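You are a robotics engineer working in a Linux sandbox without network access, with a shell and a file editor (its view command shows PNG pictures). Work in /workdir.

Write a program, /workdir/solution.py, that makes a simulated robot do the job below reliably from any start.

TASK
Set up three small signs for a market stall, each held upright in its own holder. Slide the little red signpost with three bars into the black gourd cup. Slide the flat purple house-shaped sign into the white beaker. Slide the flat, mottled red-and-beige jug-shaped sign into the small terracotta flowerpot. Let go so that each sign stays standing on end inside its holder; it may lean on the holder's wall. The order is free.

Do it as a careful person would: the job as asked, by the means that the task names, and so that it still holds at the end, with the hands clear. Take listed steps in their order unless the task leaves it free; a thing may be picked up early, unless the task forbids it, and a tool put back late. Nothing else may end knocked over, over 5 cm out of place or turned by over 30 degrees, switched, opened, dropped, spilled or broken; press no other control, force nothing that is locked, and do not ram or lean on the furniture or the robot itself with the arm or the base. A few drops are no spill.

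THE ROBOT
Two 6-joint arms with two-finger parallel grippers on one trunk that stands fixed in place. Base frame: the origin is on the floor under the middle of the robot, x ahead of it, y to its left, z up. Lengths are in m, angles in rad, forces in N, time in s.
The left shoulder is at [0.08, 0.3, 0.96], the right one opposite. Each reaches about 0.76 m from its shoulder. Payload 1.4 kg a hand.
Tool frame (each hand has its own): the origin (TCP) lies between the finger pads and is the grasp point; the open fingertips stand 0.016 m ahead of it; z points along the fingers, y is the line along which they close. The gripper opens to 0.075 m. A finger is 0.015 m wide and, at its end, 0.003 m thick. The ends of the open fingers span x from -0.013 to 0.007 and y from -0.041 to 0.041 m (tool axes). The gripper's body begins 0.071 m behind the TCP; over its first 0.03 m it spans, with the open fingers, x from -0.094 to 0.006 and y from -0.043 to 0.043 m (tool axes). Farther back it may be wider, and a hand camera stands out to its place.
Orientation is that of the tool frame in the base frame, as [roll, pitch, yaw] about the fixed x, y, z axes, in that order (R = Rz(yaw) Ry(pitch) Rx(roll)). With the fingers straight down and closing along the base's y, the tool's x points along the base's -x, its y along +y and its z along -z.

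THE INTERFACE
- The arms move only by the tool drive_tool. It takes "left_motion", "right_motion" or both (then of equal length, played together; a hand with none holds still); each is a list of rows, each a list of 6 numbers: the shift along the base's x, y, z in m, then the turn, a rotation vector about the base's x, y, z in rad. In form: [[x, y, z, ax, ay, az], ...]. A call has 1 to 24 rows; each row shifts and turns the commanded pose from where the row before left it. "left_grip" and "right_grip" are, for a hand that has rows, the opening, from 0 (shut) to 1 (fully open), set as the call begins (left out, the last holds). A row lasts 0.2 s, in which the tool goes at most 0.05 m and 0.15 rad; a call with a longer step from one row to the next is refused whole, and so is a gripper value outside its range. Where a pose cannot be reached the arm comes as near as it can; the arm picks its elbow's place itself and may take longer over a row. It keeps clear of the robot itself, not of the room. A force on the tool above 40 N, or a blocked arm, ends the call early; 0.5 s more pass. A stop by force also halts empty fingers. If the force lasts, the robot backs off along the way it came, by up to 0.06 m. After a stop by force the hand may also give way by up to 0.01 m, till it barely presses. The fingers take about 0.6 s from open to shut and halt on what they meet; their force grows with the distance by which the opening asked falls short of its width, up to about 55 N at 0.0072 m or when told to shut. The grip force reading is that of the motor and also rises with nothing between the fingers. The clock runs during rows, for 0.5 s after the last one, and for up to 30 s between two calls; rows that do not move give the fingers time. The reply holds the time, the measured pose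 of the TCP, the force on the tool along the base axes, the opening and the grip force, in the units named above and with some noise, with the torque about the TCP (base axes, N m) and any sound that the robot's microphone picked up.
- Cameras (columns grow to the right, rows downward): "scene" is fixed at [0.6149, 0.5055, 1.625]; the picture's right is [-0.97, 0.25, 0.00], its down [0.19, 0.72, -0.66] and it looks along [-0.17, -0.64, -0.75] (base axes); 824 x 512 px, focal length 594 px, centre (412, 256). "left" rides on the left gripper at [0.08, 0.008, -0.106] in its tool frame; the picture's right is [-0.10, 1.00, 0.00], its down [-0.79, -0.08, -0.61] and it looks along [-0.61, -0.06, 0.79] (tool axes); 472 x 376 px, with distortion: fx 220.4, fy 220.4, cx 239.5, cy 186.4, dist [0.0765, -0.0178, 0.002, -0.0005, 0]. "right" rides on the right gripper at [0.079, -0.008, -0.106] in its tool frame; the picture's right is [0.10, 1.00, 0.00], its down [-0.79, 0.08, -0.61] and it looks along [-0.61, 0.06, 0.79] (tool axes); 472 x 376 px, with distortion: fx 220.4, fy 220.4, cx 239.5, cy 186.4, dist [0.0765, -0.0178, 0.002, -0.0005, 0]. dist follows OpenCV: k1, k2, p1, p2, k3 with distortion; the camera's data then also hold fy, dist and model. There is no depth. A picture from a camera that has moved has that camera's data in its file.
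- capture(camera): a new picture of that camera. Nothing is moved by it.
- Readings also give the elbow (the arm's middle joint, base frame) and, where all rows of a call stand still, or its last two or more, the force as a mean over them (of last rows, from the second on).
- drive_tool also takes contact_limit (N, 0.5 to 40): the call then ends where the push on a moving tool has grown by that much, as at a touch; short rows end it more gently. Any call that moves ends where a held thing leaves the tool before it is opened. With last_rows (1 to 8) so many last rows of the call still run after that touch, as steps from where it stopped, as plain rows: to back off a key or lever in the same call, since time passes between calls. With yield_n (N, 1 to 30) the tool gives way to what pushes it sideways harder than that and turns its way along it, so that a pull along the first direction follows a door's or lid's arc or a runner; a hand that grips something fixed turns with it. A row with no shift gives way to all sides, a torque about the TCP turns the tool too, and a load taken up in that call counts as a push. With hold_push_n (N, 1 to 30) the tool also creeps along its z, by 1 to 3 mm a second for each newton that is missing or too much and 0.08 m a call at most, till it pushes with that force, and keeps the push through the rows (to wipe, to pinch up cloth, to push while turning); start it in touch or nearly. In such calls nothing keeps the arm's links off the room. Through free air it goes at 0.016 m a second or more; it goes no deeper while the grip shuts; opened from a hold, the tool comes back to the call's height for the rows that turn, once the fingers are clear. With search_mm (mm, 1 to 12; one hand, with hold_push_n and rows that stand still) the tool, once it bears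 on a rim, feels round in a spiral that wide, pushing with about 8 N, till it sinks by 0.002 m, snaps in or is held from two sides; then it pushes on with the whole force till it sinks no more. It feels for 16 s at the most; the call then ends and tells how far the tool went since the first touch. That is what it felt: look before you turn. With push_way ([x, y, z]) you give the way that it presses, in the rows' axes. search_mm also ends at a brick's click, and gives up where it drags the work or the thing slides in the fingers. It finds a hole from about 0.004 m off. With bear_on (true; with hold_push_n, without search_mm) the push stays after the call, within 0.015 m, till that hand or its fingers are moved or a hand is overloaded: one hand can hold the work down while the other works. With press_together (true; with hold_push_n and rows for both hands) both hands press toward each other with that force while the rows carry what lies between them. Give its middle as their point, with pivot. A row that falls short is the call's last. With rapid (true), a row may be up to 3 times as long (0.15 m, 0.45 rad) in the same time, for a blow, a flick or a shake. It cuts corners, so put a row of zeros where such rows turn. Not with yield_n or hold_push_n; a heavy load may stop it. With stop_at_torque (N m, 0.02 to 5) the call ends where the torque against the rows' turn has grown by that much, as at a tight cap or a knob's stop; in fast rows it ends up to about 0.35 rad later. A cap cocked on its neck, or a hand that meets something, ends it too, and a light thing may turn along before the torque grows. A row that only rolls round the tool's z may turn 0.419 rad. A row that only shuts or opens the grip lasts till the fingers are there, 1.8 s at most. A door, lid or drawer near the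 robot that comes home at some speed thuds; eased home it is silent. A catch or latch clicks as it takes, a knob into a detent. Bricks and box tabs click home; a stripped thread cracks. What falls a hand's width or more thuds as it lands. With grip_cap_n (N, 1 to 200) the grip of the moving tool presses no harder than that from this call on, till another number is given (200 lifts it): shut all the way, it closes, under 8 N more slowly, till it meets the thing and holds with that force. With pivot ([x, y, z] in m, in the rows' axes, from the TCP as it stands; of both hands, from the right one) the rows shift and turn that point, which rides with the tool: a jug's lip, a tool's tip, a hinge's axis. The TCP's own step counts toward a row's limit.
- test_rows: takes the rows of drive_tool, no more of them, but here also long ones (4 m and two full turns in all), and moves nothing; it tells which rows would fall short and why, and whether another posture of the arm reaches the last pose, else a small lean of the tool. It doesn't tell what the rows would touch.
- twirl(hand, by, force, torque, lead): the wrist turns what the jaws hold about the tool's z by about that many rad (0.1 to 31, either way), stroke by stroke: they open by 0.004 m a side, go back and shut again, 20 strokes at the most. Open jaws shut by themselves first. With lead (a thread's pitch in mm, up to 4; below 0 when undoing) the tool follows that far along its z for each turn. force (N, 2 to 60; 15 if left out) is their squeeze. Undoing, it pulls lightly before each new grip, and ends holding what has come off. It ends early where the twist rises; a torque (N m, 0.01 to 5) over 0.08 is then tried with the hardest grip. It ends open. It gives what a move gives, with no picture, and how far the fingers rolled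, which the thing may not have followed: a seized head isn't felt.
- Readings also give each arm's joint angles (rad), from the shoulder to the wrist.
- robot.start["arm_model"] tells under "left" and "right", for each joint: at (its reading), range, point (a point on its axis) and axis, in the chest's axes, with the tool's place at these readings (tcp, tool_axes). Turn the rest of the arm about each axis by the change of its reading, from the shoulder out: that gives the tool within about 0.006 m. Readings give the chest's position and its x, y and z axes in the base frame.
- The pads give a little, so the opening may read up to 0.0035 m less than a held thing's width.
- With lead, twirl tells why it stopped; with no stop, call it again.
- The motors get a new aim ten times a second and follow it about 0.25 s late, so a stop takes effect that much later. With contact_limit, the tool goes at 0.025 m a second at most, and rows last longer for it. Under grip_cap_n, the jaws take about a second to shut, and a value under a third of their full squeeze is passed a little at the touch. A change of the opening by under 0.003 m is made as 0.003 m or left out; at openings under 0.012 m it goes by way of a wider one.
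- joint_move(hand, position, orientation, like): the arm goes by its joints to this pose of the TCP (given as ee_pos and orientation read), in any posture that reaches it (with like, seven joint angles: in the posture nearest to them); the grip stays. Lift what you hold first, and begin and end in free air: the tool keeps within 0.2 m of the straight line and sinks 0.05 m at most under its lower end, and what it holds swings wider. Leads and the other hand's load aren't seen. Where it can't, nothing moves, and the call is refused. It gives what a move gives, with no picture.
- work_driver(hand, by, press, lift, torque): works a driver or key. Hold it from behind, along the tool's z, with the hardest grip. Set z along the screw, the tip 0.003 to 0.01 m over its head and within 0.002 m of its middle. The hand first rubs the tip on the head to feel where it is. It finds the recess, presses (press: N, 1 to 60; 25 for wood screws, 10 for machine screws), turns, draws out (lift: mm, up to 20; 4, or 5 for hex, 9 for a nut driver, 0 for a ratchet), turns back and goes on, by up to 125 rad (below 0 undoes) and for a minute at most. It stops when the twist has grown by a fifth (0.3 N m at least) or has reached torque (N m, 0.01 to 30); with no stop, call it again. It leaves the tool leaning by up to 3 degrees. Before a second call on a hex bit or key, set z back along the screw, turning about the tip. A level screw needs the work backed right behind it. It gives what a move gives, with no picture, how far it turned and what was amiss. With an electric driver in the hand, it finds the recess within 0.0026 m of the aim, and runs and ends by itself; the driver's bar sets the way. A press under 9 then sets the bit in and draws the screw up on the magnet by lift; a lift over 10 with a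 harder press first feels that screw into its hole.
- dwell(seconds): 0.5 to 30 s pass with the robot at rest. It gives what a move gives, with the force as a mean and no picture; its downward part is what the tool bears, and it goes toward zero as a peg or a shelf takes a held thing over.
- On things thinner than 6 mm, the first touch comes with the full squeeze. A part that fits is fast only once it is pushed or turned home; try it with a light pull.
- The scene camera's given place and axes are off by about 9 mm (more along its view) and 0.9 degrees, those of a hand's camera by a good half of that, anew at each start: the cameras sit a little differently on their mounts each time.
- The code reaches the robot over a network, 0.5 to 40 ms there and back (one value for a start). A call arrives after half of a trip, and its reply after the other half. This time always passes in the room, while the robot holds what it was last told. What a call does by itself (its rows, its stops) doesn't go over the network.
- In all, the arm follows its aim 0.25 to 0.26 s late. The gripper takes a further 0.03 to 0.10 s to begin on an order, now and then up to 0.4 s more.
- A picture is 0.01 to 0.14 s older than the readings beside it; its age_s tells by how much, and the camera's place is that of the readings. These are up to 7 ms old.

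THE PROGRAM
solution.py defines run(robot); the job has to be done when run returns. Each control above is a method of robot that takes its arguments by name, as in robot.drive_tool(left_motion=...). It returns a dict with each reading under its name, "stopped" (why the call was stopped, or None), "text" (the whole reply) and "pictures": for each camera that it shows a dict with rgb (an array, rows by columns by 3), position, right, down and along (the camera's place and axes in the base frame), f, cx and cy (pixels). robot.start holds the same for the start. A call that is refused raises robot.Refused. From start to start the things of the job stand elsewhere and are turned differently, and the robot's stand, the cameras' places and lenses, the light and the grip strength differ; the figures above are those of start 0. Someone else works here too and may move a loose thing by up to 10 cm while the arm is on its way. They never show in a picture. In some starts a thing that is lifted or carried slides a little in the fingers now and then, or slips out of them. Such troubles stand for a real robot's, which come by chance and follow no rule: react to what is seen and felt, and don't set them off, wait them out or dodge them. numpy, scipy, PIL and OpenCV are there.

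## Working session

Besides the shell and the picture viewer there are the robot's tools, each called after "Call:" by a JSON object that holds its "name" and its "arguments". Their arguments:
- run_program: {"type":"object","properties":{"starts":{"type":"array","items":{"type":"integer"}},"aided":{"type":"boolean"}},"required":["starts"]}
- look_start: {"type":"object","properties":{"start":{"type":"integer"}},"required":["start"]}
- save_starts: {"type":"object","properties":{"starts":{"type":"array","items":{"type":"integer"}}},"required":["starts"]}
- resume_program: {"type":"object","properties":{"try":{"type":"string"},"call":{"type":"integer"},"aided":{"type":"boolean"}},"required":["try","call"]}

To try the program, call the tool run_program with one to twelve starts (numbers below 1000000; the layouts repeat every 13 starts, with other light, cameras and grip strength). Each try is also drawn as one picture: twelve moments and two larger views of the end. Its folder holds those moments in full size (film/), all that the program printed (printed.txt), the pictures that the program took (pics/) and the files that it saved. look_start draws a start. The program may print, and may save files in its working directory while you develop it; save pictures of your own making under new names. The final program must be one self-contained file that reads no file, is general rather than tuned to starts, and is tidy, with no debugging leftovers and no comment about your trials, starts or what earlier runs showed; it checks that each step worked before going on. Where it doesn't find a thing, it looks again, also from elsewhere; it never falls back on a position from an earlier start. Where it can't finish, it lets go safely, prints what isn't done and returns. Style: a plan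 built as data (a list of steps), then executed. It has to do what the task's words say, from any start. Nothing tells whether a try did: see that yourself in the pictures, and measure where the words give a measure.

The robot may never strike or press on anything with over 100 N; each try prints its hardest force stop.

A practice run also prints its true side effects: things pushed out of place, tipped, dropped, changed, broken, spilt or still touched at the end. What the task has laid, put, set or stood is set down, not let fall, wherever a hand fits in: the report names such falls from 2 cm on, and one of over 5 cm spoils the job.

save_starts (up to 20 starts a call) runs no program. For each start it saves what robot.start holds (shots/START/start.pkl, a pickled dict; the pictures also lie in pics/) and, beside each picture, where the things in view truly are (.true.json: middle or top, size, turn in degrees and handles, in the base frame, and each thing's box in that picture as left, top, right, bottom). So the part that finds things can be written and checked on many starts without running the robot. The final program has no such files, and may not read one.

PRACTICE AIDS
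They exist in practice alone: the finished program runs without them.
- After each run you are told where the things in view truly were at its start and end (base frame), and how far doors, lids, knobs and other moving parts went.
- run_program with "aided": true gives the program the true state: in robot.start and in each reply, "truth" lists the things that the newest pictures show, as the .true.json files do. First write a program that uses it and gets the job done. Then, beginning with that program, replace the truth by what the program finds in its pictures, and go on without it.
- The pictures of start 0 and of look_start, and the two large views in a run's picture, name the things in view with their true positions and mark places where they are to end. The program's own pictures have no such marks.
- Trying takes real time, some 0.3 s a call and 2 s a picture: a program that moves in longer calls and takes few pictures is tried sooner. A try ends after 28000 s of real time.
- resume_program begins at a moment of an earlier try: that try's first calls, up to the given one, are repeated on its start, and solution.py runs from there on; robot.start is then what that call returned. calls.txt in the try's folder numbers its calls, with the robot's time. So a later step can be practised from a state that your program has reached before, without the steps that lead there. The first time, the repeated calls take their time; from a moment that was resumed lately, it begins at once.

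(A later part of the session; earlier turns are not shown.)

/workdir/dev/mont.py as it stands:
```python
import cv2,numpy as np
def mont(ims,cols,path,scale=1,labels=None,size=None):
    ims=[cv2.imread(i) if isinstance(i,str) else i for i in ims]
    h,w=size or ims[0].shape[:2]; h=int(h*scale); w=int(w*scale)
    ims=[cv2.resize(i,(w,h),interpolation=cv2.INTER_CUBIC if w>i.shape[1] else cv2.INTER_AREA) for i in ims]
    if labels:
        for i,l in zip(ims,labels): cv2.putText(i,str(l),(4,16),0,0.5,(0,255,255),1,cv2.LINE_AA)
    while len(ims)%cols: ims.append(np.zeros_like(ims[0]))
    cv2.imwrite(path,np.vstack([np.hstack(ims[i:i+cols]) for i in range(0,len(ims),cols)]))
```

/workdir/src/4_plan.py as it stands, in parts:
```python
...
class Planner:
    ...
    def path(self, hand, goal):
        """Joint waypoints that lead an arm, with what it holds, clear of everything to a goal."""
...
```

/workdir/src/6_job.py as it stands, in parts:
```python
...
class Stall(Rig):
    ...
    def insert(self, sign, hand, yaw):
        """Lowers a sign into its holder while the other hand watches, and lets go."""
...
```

View /workdir/runs/005_start7/film.png

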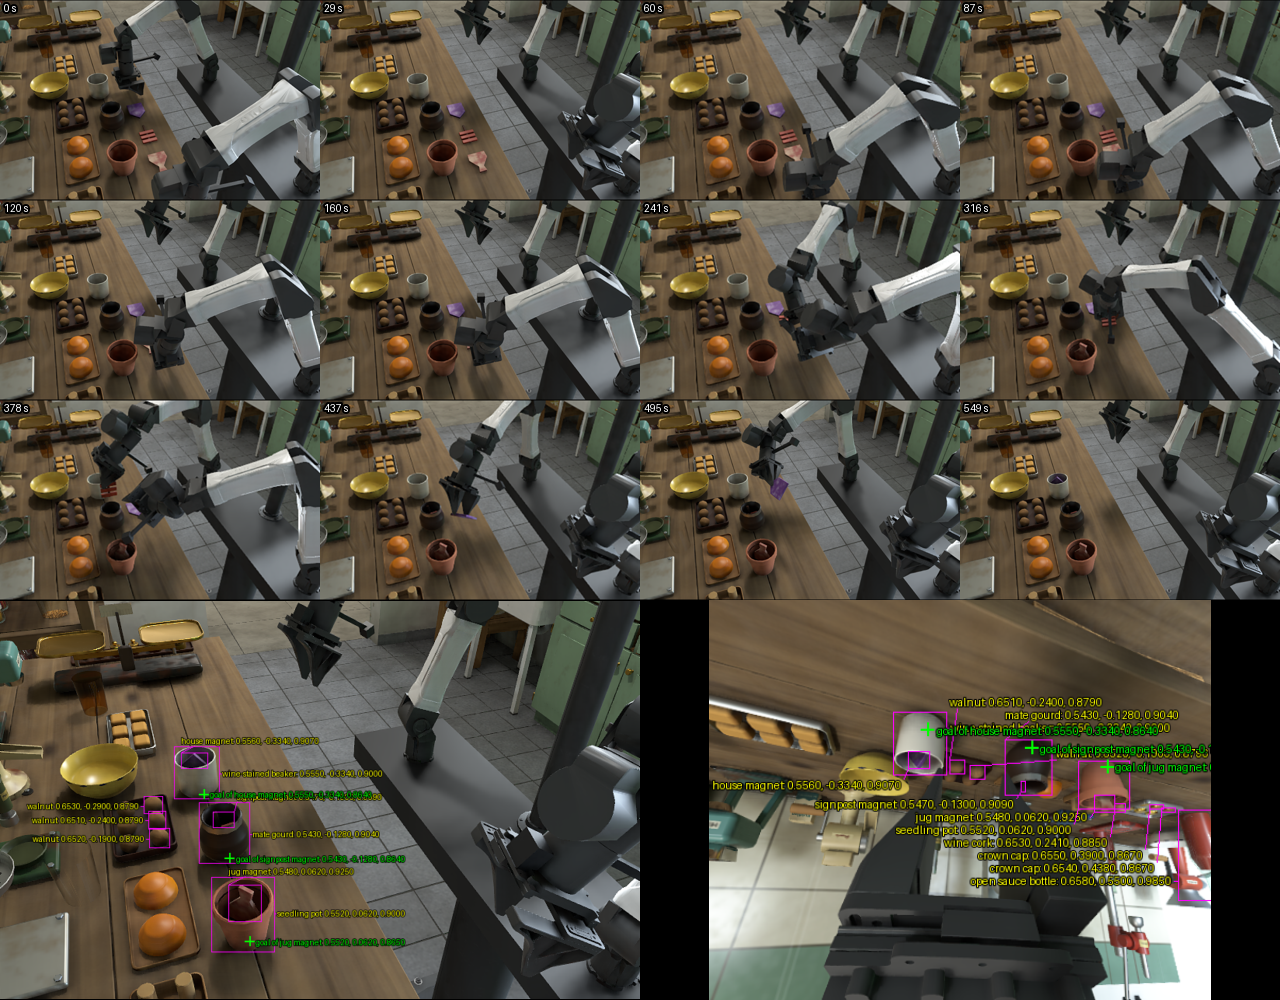

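```bash
cd /workdir; tail -n +121 runs/005_start7/log.txt | sed 's/s:[a-z]* [0-9./]* e[0-9.]* p[0-9.]* | //g' | grep -v 'path' | cut -c1-170 | head -150; cd runs/005_start7; python3 - <<'E'
import sys; sys.path.insert(0,'/workdir/dev')
from mont import mont
import glob
n=[21,27,76,124,137,142]; f=sorted(glob.glob('o*.jpg')); f=[x for x in f if int(x[1:4]) in n+[140,141,143]][:6]
mont(f,3,'/workdir/v/m.png',0.65,f)
E
```

```text
[141 235.8] slide left calls 2 left [-0.8 -0.4  0.8] [ 0.  -0.1 -0. ] F [-0.3, 0.2, 0.6]
[142 235.8] look l:jug 2.2/0.8 e0.90 p0.79 | l:pot 5.5/1.7 e0.76 p0.86 | l:post 1.5/0.9 e0.61 p0.96
[142 235.8]    rel est [-138.2   34.5   89.8] true [-138.   34.   90.] tilt 54 foot [0.91, 0.99]
[143 237.6] slide left calls 1 left [ 1.2  0.4 -0.1] [ 0.  -0.2  0.2] F [0.7, 1.7, 2.3]
[144 237.6] look l:jug 2.5/1.2 e0.96 p0.82 | l:pot 6.0/0.2 e0.69 p0.80 | l:post 5.6/1.2 e0.60 p0.96
[144 237.6]    rel est [-138.9   32.7   89. ] true [-138.   34.   90.] tilt 54 foot [0.91, 0.99]
[147 241.0] slide left calls 3 left [-0.6 -0.5  0.4] [-0.1  0.2 -0. ] F [-3.9, -0.3, -1.1]
[148 243.3] pinch left 6.3 28.9 F [-3.6, -0.5, 0.6]
[148 243.3] grasp jug left tcp in sign [-6.1 72.5  0. ]
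[150 245.6] slide right calls 1 left [ 1.2 -2.4 -3.2] [-0.4  0.7 -0.1] F [4.0, 2.8, -0.6]
[151 245.6] look l:jug 2.5/2.2 e0.96 p0.87 | l:pot 3.4/0.9 e0.83 p0.91 | l:post 1.5/1.3 e0.61 p0.97 | l:house 7.9/2.0 e1.00 p0.94
[151 245.6]    rel est [-138.3   35.    90.3] true [-138.   34.   91.] tilt 54 foot [0.911, 0.991]
[151 245.6] ===== insert jug left yaw315
[153 250.2] look s:beaker 3.9/1.6 e0.92 p0.82
[153 250.2]    rel est [-138.2   35.    90.5] true [-138.   34.   91.] tilt 54 foot [0.911, 0.991]
[158 260.4] look r:jug 5.8/1.4 e0.88 p0.86 | r:pot 7.9/1.8 e0.91 p0.91 | l:jug 1.6/1.9 e0.77 p0.90 | l:pot 6.3/0.4 e0.89 p1.00 | l:gourd 1.6/2.1 e0.85 p0.83 | l:house 2.0
[158 260.4]    rel est [  4.4  -0.3 133.3] true [  3.   1. 133.] tilt 90 foot [0.955, 1.03]
[160 263.6] slide left calls 2 left [-0.1 -0.6  1. ] [-0.   0.1  0.1] F [1.1, -0.8, 0.4]
[161 264.5] slide left calls 1 left [ 0.5 -0.5  1.2] [ 0.2 -0.1 -0.2] F [4.8, -1.8, 0.8]
[163 264.5] look r:jug 1.4/1.1 e0.89 p0.88 | r:pot 3.3/1.3 e0.94 p0.90 | l:jug 0.7/0.7 e0.72 p0.90 | l:pot 2.7/0.4 e0.80 p0.81 | l:gourd 3.3/2.0 e0.87 p0.82 | l:house 0.8
[163 264.5]    rel est [ -0.8  -1.  119.8] true [ -2.  -1. 120.] tilt 90 foot [0.941, 1.019]
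[164 266.7] slide left calls 1 left [ 0.2 -0.1 -1.7] [ 0.4  0.3 -0.2] F [0.9, -0.9, 1.4]
[165 267.8] slide left calls 1 left [ 0.3 -0.1  0.4] [-0.1  0.1  0.1] F [-0.1, 0.0, 1.8]
[167 267.8] look r:jug 1.2/0.3 e0.91 p0.85 | r:pot 2.8/1.2 e0.95 p0.91 | l:jug 0.5/0.5 e0.71 p0.84 | l:pot 0.9/1.5 e0.67 p0.88 | l:gourd 4.4/1.4 e0.88 p0.83 | l:house 3.7
[167 267.8]    rel est [ -0.   -0.  107.8] true [ -1.   0. 107.] tilt 90 foot [0.929, 1.006]
[171 272.8] slide left calls 4 left [ 0.5 -0.6  1.2] [-0.1 -0.1  0.1] F [-0.6, -0.5, -1.8]
[173 272.8] look r:jug 0.5/0.3 e0.93 p0.73 | r:pot 2.9/1.0 e0.96 p0.90 | l:jug 2.0/0.6 e0.81 p0.89 | l:pot 3.7/0.5 e0.81 p0.86 | l:gourd 3.6/1.4 e0.91 p0.79 | l:house 5.3
[173 272.8]    rel est [-0.7  0.9 90.4] true [-1.  1. 91.] tilt 90 foot [0.913, 0.989]
[174 274.9] slide left calls 1 left [ 1.   0.6 -0.8] [0.2 0.  0. ] F [-3.6, 2.0, -1.1]
[179 279.7] slide left calls 5 left [0.5 0.6 1.4] [-0.1 -0.3  0.1] F [2.0, -0.3, -1.5]
[181 279.7] look r:jug 1.9/0.5 e0.86 p0.66 | r:pot 2.0/0.7 e0.95 p0.92 | l:jug 0.7/0.2 e0.85 p0.88 | l:pot 3.8/0.4 e0.81 p0.86 | l:gourd 3.1/0.6 e0.85 p0.79 | l:house 9.6
[181 279.7]    rel est [ 0.3  1.1 77.2] true [ 0.  1. 78.] tilt 90 foot [0.9, 0.975]
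[182 281.9] slide left calls 1 left [ 0.2 -0.2 -0.9] [-0.   0.1 -0.1] F [6.4, -1.0, 1.9]
[184 281.9] look r:pot 1.1/0.6 e0.93 p0.92 | l:jug 0.4/0.2 e0.84 p0.84 | l:pot 3.2/0.3 e0.78 p0.88 | l:gourd 3.3/1.1 e0.90 p0.76 | l:house 6.5/1.2 e1.00 p0.84 | l:beaker 
[184 281.9]    rel est [ 0.1  0.1 64.8] true [-1.  1. 66.] tilt 90 foot [0.888, 0.964]
[189 287.6] slide left calls 5 left [-3.4  2.  -8.9] [0.6 1.3 0.1] F [-3.0, 1.9, 9.4]
[191 290.2] slide left calls 1 left [ 7.7 -6.1 15.3] [-1.7 -2.9 -0.5] F [3.9, -1.3, -0.1]
[192 290.2] look r:pot 2.3/1.9 e0.77 p0.89
[192 290.2] ===== pick post left [ 0.  54.8 12.3] tilt40 cam-1
[197 299.2] look l:post 4.3/0.5 e0.78 p0.91 | l:gourd 2.3/2.6 e0.71 p0.70 | l:house 1.8/0.8 e0.95 p0.93 | l:beaker 12.2/0.8 e1.00 p0.92
[198 301.7] slide left calls 1 left [-0.5 -0.  -1.7] [-0.1  0.1  0.1] F [-11.0, 8.3, -1.5]
[199 301.7] search left gourd False False
[199 301.7] look l:post 1.7/0.3 e0.77 p0.81 | l:gourd 1.6/0.3 e0.49 p0.59! | l:house 2.7/0.7 e0.97 p0.87
[204 307.2] slide left calls 5 left [ 0.   1.5 -1.9] [ 0.4 -0.1  0.1] F [0.5, 0.0, 3.9]
[205 307.2] search left gourd False False
[205 307.2] look l:post 0.7/0.4 e0.73 p0.57 | l:gourd 0.3/0.3 e0.55 p0.55! | l:house 1.0/0.6 e0.99 p0.71
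[210 312.3] slide left calls 5 left [-0.7  0.8 -1.7] [0.1 0.2 0.1] F [5.0, -5.2, 4.2]
[211 314.6] pinch left 51.0 27.7 F [4.9, -3.0, 4.3]
[211 314.6] grasp post left tcp in sign [-0.1 54.6 13.8]
[212 315.6] slide left calls 1 left [ 3.7 -7.5  7.6] [-2.1 -0.8  0.2] F [-5.5, 4.1, -1.7]
[213 316.9] slide left calls 1 left [ 0.5 -2.9 10.6] [-1.5 -0.   0. ] F [5.1, -4.0, 1.5]
[214 316.9] look l:post 2.5/3.0 e0.51 p0.80! | l:gourd 3.2/0.8 e0.89 p0.71 | l:house 1.3/1.1 e0.99 p0.93 | l:beaker 10.6/0.5 e1.00 p0.93 | l:post 4.5/23.6 e0.57 p0.85!
[214 316.9]    rel est [-137.4   52.5   35.3] true [-144.   21.   34.] tilt 2 foot [0.889, 0.899]
[214 316.9] TROUBLE cannot see the red signpost
[215 320.4] pinch left 51.0 27.4 F [5.0, -3.6, 0.0]
[216 320.4] look s:beaker 17.3/0.4 e0.91 p0.80
[216 320.4]    rel est [-137.5   52.6   35.4] true [-144.   21.   34.] tilt 2 foot [0.889, 0.899]
[216 320.4] PLAN pass post right [-4.1 87.8 -0. ] a-140 at[44.2  8.6 99.9] ; insert post right yaw180 ; pick house right [ 0.  41.7 13.4] tilt16 cam-1 ; pass house left [
[216 320.4] ===== pass post right [-4.1 87.8 -0. ] a-140 at[44.2  8.6 99.9]
[221 338.0] look l:post 4.2/1.1 e0.73 p0.96 | l:pot 3.4/0.7 e0.88 p0.90 | l:house 4.8/0.6 e1.00 p0.95 | r:post 7.3/0.3 e0.62 p0.63 | r:pot 8.5/0.8 e0.84 p0.92
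[221 338.0]    rel est [-102.4  223.3  138.1] true [-90. 194. 142.] tilt 12 foot [0.989, 1.016]
[222 341.1] slide right calls 1 left [ 0.9 -1.3  2.2] [ 0.   0.1 -0.4] F [3.7, 0.6, -1.9]
[224 343.1] slide right calls 2 left [-0.2  0.4 -0.2] [-0.   0.1  0.2] F [-3.9, -1.4, 0.4]
[225 343.1] look r:post 1.4/2.7 e0.54 p0.63! | r:pot 5.0/1.1 e0.89 p0.91 | r:post 1.7/3.4 e0.60 p0.68
[225 343.1]    rel est [-103.2  224.5  138.2] true [-90. 194. 142.] tilt 12 foot [0.989, 1.016]
[227 346.9] slide right calls 2 left [ 0.1 -0.1 -0.3] [ 0.  -0.1 -0.5] F [-5.2, -2.1, 0.1]
[228 346.9] look r:post 2.5/2.1 e0.53 p0.70! | r:pot 4.4/1.1 e0.87 p0.90 | r:post 1.4/4.4 e0.66 p0.64
[228 346.9]    rel est [-104.5  225.2  137.7] true [-90. 194. 142.] tilt 12 foot [0.989, 1.016]
[230 350.4] slide right calls 2 left [ 0.3 -0.5  0.1] [ 0.1 -0.2 -0. ] F [-5.0, -0.9, -0.8]
[231 352.7] pinch right 6.3 51.2 F [-3.0, -1.3, -0.2]
[231 352.7] grasp post right tcp in sign [-4.  86.4  0. ]
[233 354.9] slide left calls 1 left [0.3 0.4 1.4] [0.  0.2 0.3] F [-0.6, 0.2, -1.5]
[234 354.9] look r:post 4.2/2.7 e0.73 p0.68 | r:pot 3.1/0.9 e0.80 p0.92
[234 354.9]    rel est [-101.6  227.1  136.7] true [-90. 194. 143.] tilt 15 foot [0.987, 1.02]
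[234 354.9] ===== insert post right yaw180
[236 358.3] look s:beaker 6.1/1.6 e0.92 p0.83
[236 358.3]    rel est [-102.4  225.3  138. ] true [-90. 194. 143.] tilt 15 foot [0.987, 1.02]
[242 371.8] look l:post 9.8/0.9 e0.66 p0.85 | l:gourd 3.6/1.5 e0.90 p0.88 | l:house 0.8/0.5 e1.00 p0.90 | l:beaker 12.1/0.7 e0.81 p0.79 | r:post 1.3/0.5 e0.67 p0.74 | r:g
[242 371.8]    rel est [ -5.5  -2.6 151.7] true [ -7.  -3. 182.] tilt 90 foot [0.997, 1.087]
[247 377.7] slide right calls 5 left [-0.2  0.3  2.2] [-0.  -0.3 -0.3] F [-0.5, 0.6, -2.0]
[249 379.6] slide right calls 2 left [-1.1  0.5  0.2] [ 0.1  0.2 -0.2] F [5.5, 3.3, 2.6]
[251 379.6] look l:post 4.6/1.4 e0.76 p0.94 | l:gourd 0.9/1.6 e0.87 p0.86 | l:house 0.2/0.5 e1.00 p0.88 | l:beaker 12.0/1.5 e0.79 p0.79 | r:post 0.2/0.6 e0.62 p0.72 | r:g
[251 379.6]    rel est [  1.3  -1.8 136.7] true [ -1.  -2. 167.] tilt 90 foot [0.981, 1.073]
[252 381.9] slide right calls 1 left [-0.2 -0.1 -0.4] [-0.2  0.3  0. ] F [2.3, 0.7, 0.5]
[254 381.9] look l:post 4.8/1.1 e0.78 p0.94 | l:gourd 0.2/1.3 e0.90 p0.87 | l:house 0.8/0.6 e1.00 p0.90 | r:post 0.3/0.1 e0.64 p0.73 | r:gourd 3.2/1.3 e0.87 p0.59 | r:pot
[254 381.9]    rel est [  0.6  -1.3 119. ] true [ -1.  -1. 149.] tilt 90 foot [0.963, 1.055]
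[258 387.0] slide right calls 4 left [ 0.3 -0.5  0.9] [ 0.3 -0.1 -0.1] F [-5.9, -3.3, -1.2]
[260 387.0] look l:post 3.1/1.8 e0.80 p0.88 | l:gourd 0.4/1.3 e0.87 p0.86 | l:house 1.0/0.4 e1.00 p0.89 | r:post 0.9/1.3 e0.61 p0.92 | r:gourd 3.3/1.4 e0.82 p0.71 | r:pot
[260 387.0]    rel est [-0.4 -1.4 97.8] true [ -2.  -1. 129.] tilt 90 foot [0.943, 1.034]
[262 390.2] slide right calls 2 left [ 0.4 -0.2  1.2] [ 0.2 -0.3 -0.1] F [5.0, 2.3, 1.2]
[264 390.2] look l:post 4.5/1.0 e0.76 p0.75 | l:gourd 0.7/1.2 e0.88 p0.86 | l:house 0.7/0.4 e1.00 p0.89 | r:post 0.1/0.6 e0.78 p0.91 | r:gourd 2.9/1.0 e0.81 p0.72 | r:pot
[264 390.2]    rel est [-0.5 -0.4 78.2] true [ -2.   0. 109.] tilt 90 foot [0.924, 1.015]
[267 394.3] slide right calls 3 left [-0.1 -0.4 -0.2] [0. 0. 0.] F [-0.3, -1.1, -2.0]
[269 394.3] look l:gourd 0.3/1.3 e0.89 p0.88 | l:house 1.0/0.5 e1.00 p0.90 | r:gourd 1.6/0.6 e0.83 p0.75 | r:pot 4.0/0.3 e0.86 p0.91
[269 394.3]    rel est [-0.7  0.1 60. ] true [-2.  1. 92.] tilt 90 foot [0.906, 0.998]
[273 398.9] slide right calls 4 left [-0.5 -0.3  1.1] [-0.   0.1  0.1] F [4.5, 2.0, -0.4]
[275 401.1] slide right calls 1 left [-3.9 -2.3 -4.1] [-0.   0.6 -0.2] F [4.4, 1.6, 1.7]
[276 401.1] look l:gourd 0.9/1.1 e0.89 p0.87 | l:house 1.2/0.5 e1.00 p0.90 | l:beaker 10.9/1.4 e0.72 p0.78
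[276 401.1] ===== pick house right [ 0.  41.7 13.4] tilt16 cam-1
[281 413.4] look r:house 5.1/1.0 e0.99 p0.92 | r:gourd 2.2/0.8 e0.82 p0.87
[283 416.3] slide right calls 2 left [ 0.  -1.1  0.3] [-0.1 -0.1 -0.2] F [-5.0, -1.8, -0.8]
[284 416.3] look r:house 2.3/0.5 e0.99 p0.91 | r:gourd 0.9/0.5 e0.87 p0.79
[286 418.6] slide right calls 2 left [-0.5  0.7  0.4] [-0.1  0.1  0.2] F [-2.1, 0.0, 0.7]
[287 418.6] look r:house 1.6/0.5 e0.99 p0.91
[288 419.8] slide right calls 1 left [-0.8 -0.2 -0.9] [0.  0.3 0. ] F [-1.8, 0.4, 2.9]
[289 422.1] pinch right 59.0 27.0 F [-4.0, -1.6, 1.0]
[289 422.1] grasp house right tcp in sign [-0.1 41.8 14.3]
[290 423.0] slide right calls 1 left [1.9 0.9 5.6] [ 0.3 -0.9  0.4] F [-1.0, 0.3, -2.1]
[291 424.4] slide right calls 1 left [ 0.7  0.5 -1.5] [-0.1  0.2  0. ] F [3.9, 0.2, 0.0]
[292 424.4] look r:house 1.9/1.0 e0.96 p0.92 | r:gourd 3.6/1.1 e0.89 p0.81
[292 424.4]    rel est [-139.6  139.6   48.9] true [-140.  137.   49.] tilt 0 foot [0.905, 0.912]
[292 424.4] ===== pass house left [-4.5  5.2  0. ] a60 at[46.9 -2.9 97.1]
[298 440.3] look r:house 0.3/0.9 e0.93 p0.91 | r:pot 5.9/0.6 e0.85 p0.89 | r:gourd 1.6/1.7 e0.92 p0.85 | l:house 2.1/0.4 e0.95 p0.94 | l:pot 3.7/0.9 e0.85 p0.90 | l:gourd
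[299 442.5] slide left calls 1 left [-0.1  2.5 -0.9] [ 0.3 -0.  -0.3] F [0.2, -0.6, 1.7]
[301 444.6] slide left calls 2 left [ 0.1  1.4 -0.9] [ 0.2 -0.2  0. ] F [-1.6, 1.4, 0.6]
[302 444.6] look l:house 0.5/0.5 e0.92 p0.95 | l:pot 1.2/0.9 e0.91 p0.89 | l:gourd 6.4/2.6 e0.87 p0.88 | l:beaker 8.8/4.3 e0.86 p0.68
[305 448.2] slide left calls 3 left [0.3 0.2 0.1] [-0.1  0.2  0.1] F [4.0, -0.1, -0.6]
[306 448.2] look l:house 1.0/0.6 e0.88 p0.95 | l:pot 3.8/0.7 e0.85 p0.91 | l:gourd 1.3/2.0 e0.88 p0.86 | l:beaker 5.9/3.7 e0.95 p0.80
[307 451.5] pinch left 6.1 48.5 F [-1.1, -0.1, 0.0]
[307 451.5] grasp house left tcp in sign [-3.3  5.1 -0. ]
[309 453.7] slide right calls 1 left [-3.6 -0.2 -2.8] [-0.3  0.8  0.3] F [3.7, 2.3, 1.1]
[310 453.7] look l:house 0.4/0.8 e0.95 p0.73 | l:pot 3.2/0.6 e0.88 p0.90 | l:gourd 4.0/2.1 e0.85 p0.87 | l:beaker 6.8/3.5 e0.87 p0.87
[310 453.7] ===== pass house right [-6.9 75.8  0. ] a-40 at[ 45.8  -8.8 104.3]
[317 472.7] look l:house 1.6/0.8 e0.78 p0.52 | l:gourd 6.1/0.8 e0.71 p0.88 | l:beaker 12.9/3.3 e0.79 p0.84 | r:house 5.4/1.4 e0.89 p0.92 | r:gourd 1.9/1.0 e0.99 p0.92 | r
[317 472.7]    rel est [-98.5 245.  179.4] true [-99. 243. 179.] tilt 129 foot [1.007, 1.071]
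[319 475.8] slide right calls 2 left [0.  0.1 1. ] [-0.1 -0.2  0.1] F [-3.7, 2.9, -0.3]
[322 478.7] slide right calls 3 left [-0.1  0.5  1.8] [ 0.2  0.1 -0.1] F [0.4, -1.1, -2.0]
[323 478.7] look r:house 1.6/0.2 e0.90 p0.92 | r:gourd 2.2/1.3 e0.91 p0.87 | r:pot 5.5/0.3 e0.96 p0.92
[323 478.7]    rel est [-98.5 245.1 178.8] true [-100.  243.  179.] tilt 129 foot [1.007, 1.071]
[328 484.1] slide right calls 5 left [ 1.7 -1.1  2.4] [ 0.2 -0.3 -0.2] F [-4.6, 1.4, -0.2]
[329 484.1] look r:house 1.2/0.3 e0.94 p0.92 | r:gourd 2.7/1.2 e0.93 p0.91 | r:pot 3.8/0.3 e0.91 p0.91
[329 484.1]    rel est [-98.4 245.1 178.5] true [-100.  243.  179.] tilt 129 foot [1.007, 1.071]
[330 485.7] slide right calls 1 left [ 0.5 -0.  -0.2] [-0.  -0.2 -0.1] F [2.8, -0.4, -0.9]
[331 488.0] pinch right 6.3 28.0 F [1.5, 0.5, -0.4]
[331 488.0] grasp house right tcp in sign [-8.1 75.5  0. ]
[333 490.2] slide left calls 1 left [-3.1  0.5 -3.7] [ 0.3  0.9 -0.3] F [3.1, -3.0, 0.9]
[334 490.2] look r:house 0.4/0.6 e0.94 p0.86 | r:pot 4.1/0.6 e0.97 p0.92
[334 490.2]    rel est [-98.1 245.  179.2] true [-100.  243.  180.] tilt 129 foot [1.008, 1.072]
[334 490.2] ===== insert house right yaw330
[336 494.8] look s:beaker 12.6/0.6 e0.91 p0.82
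[336 494.8]    rel est [-99.5 244.8 179.6] true [-100.  243.  180.] tilt 129 foot [1.008, 1.072]
[343 510.9] look l:gourd 0.9/0.3 e0.87 p1.00 | l:house 7.0/8.1 e0.90 p0.95 | l:beaker 8.4/0.5 e0.77 p0.83 | r:house 3.1/2.3 e0.88 p0.85 | r:beaker 3.9/0.1 e0.99 p1.00
[343 510.9]    rel est [  5.8  -1.5 138.4] true [  5.  -1. 138.] tilt 90 foot [0.952, 1.045]
[345 513.9] slide right calls 2 left [-1.  -1.   0.5] [-0.2 -0.3  0.2] F [-7.9, -0.9, -5.4]
[347 515.8] slide right calls 2 left [0.2 0.1 1.2] [-0.2 -0.1  0.2] F [1.1, 0.9, -0.8]
[349 515.8] look l:gourd 0.7/0.2 e0.86 p1.00 | l:house 0.5/0.6 e0.95 p0.94 | l:beaker 8.2/0.7 e0.77 p0.83 | r:house 1.1/0.5 e0.74 p0.85 | r:beaker 3.8/0.3 e0.99 p0.83
[349 515.8]    rel est [ -0.3   2.1 125.3] true [ -1.   3. 125.] tilt 91 foot [0.942, 1.028]
[352 519.5] slide right calls 3 left [-1.   0.9  0.1] [0.3 0.1 0.1] F [-0.6, -1.2, 1.3]
[354 521.6] slide right calls 2 left [ 1.1 -0.  -0.6] [-0.1  0.  -0. ] F [1.2, 0.8, -1.2]
[356 521.6] look l:gourd 0.6/0.2 e0.86 p1.00 | l:house 2.5/1.6 e0.90 p0.93 | l:beaker 7.0/0.6 e0.82 p0.84 | r:house 1.2/0.5 e0.72 p0.85 | r:beaker 3.7/0.3 e1.00 p0.85
```

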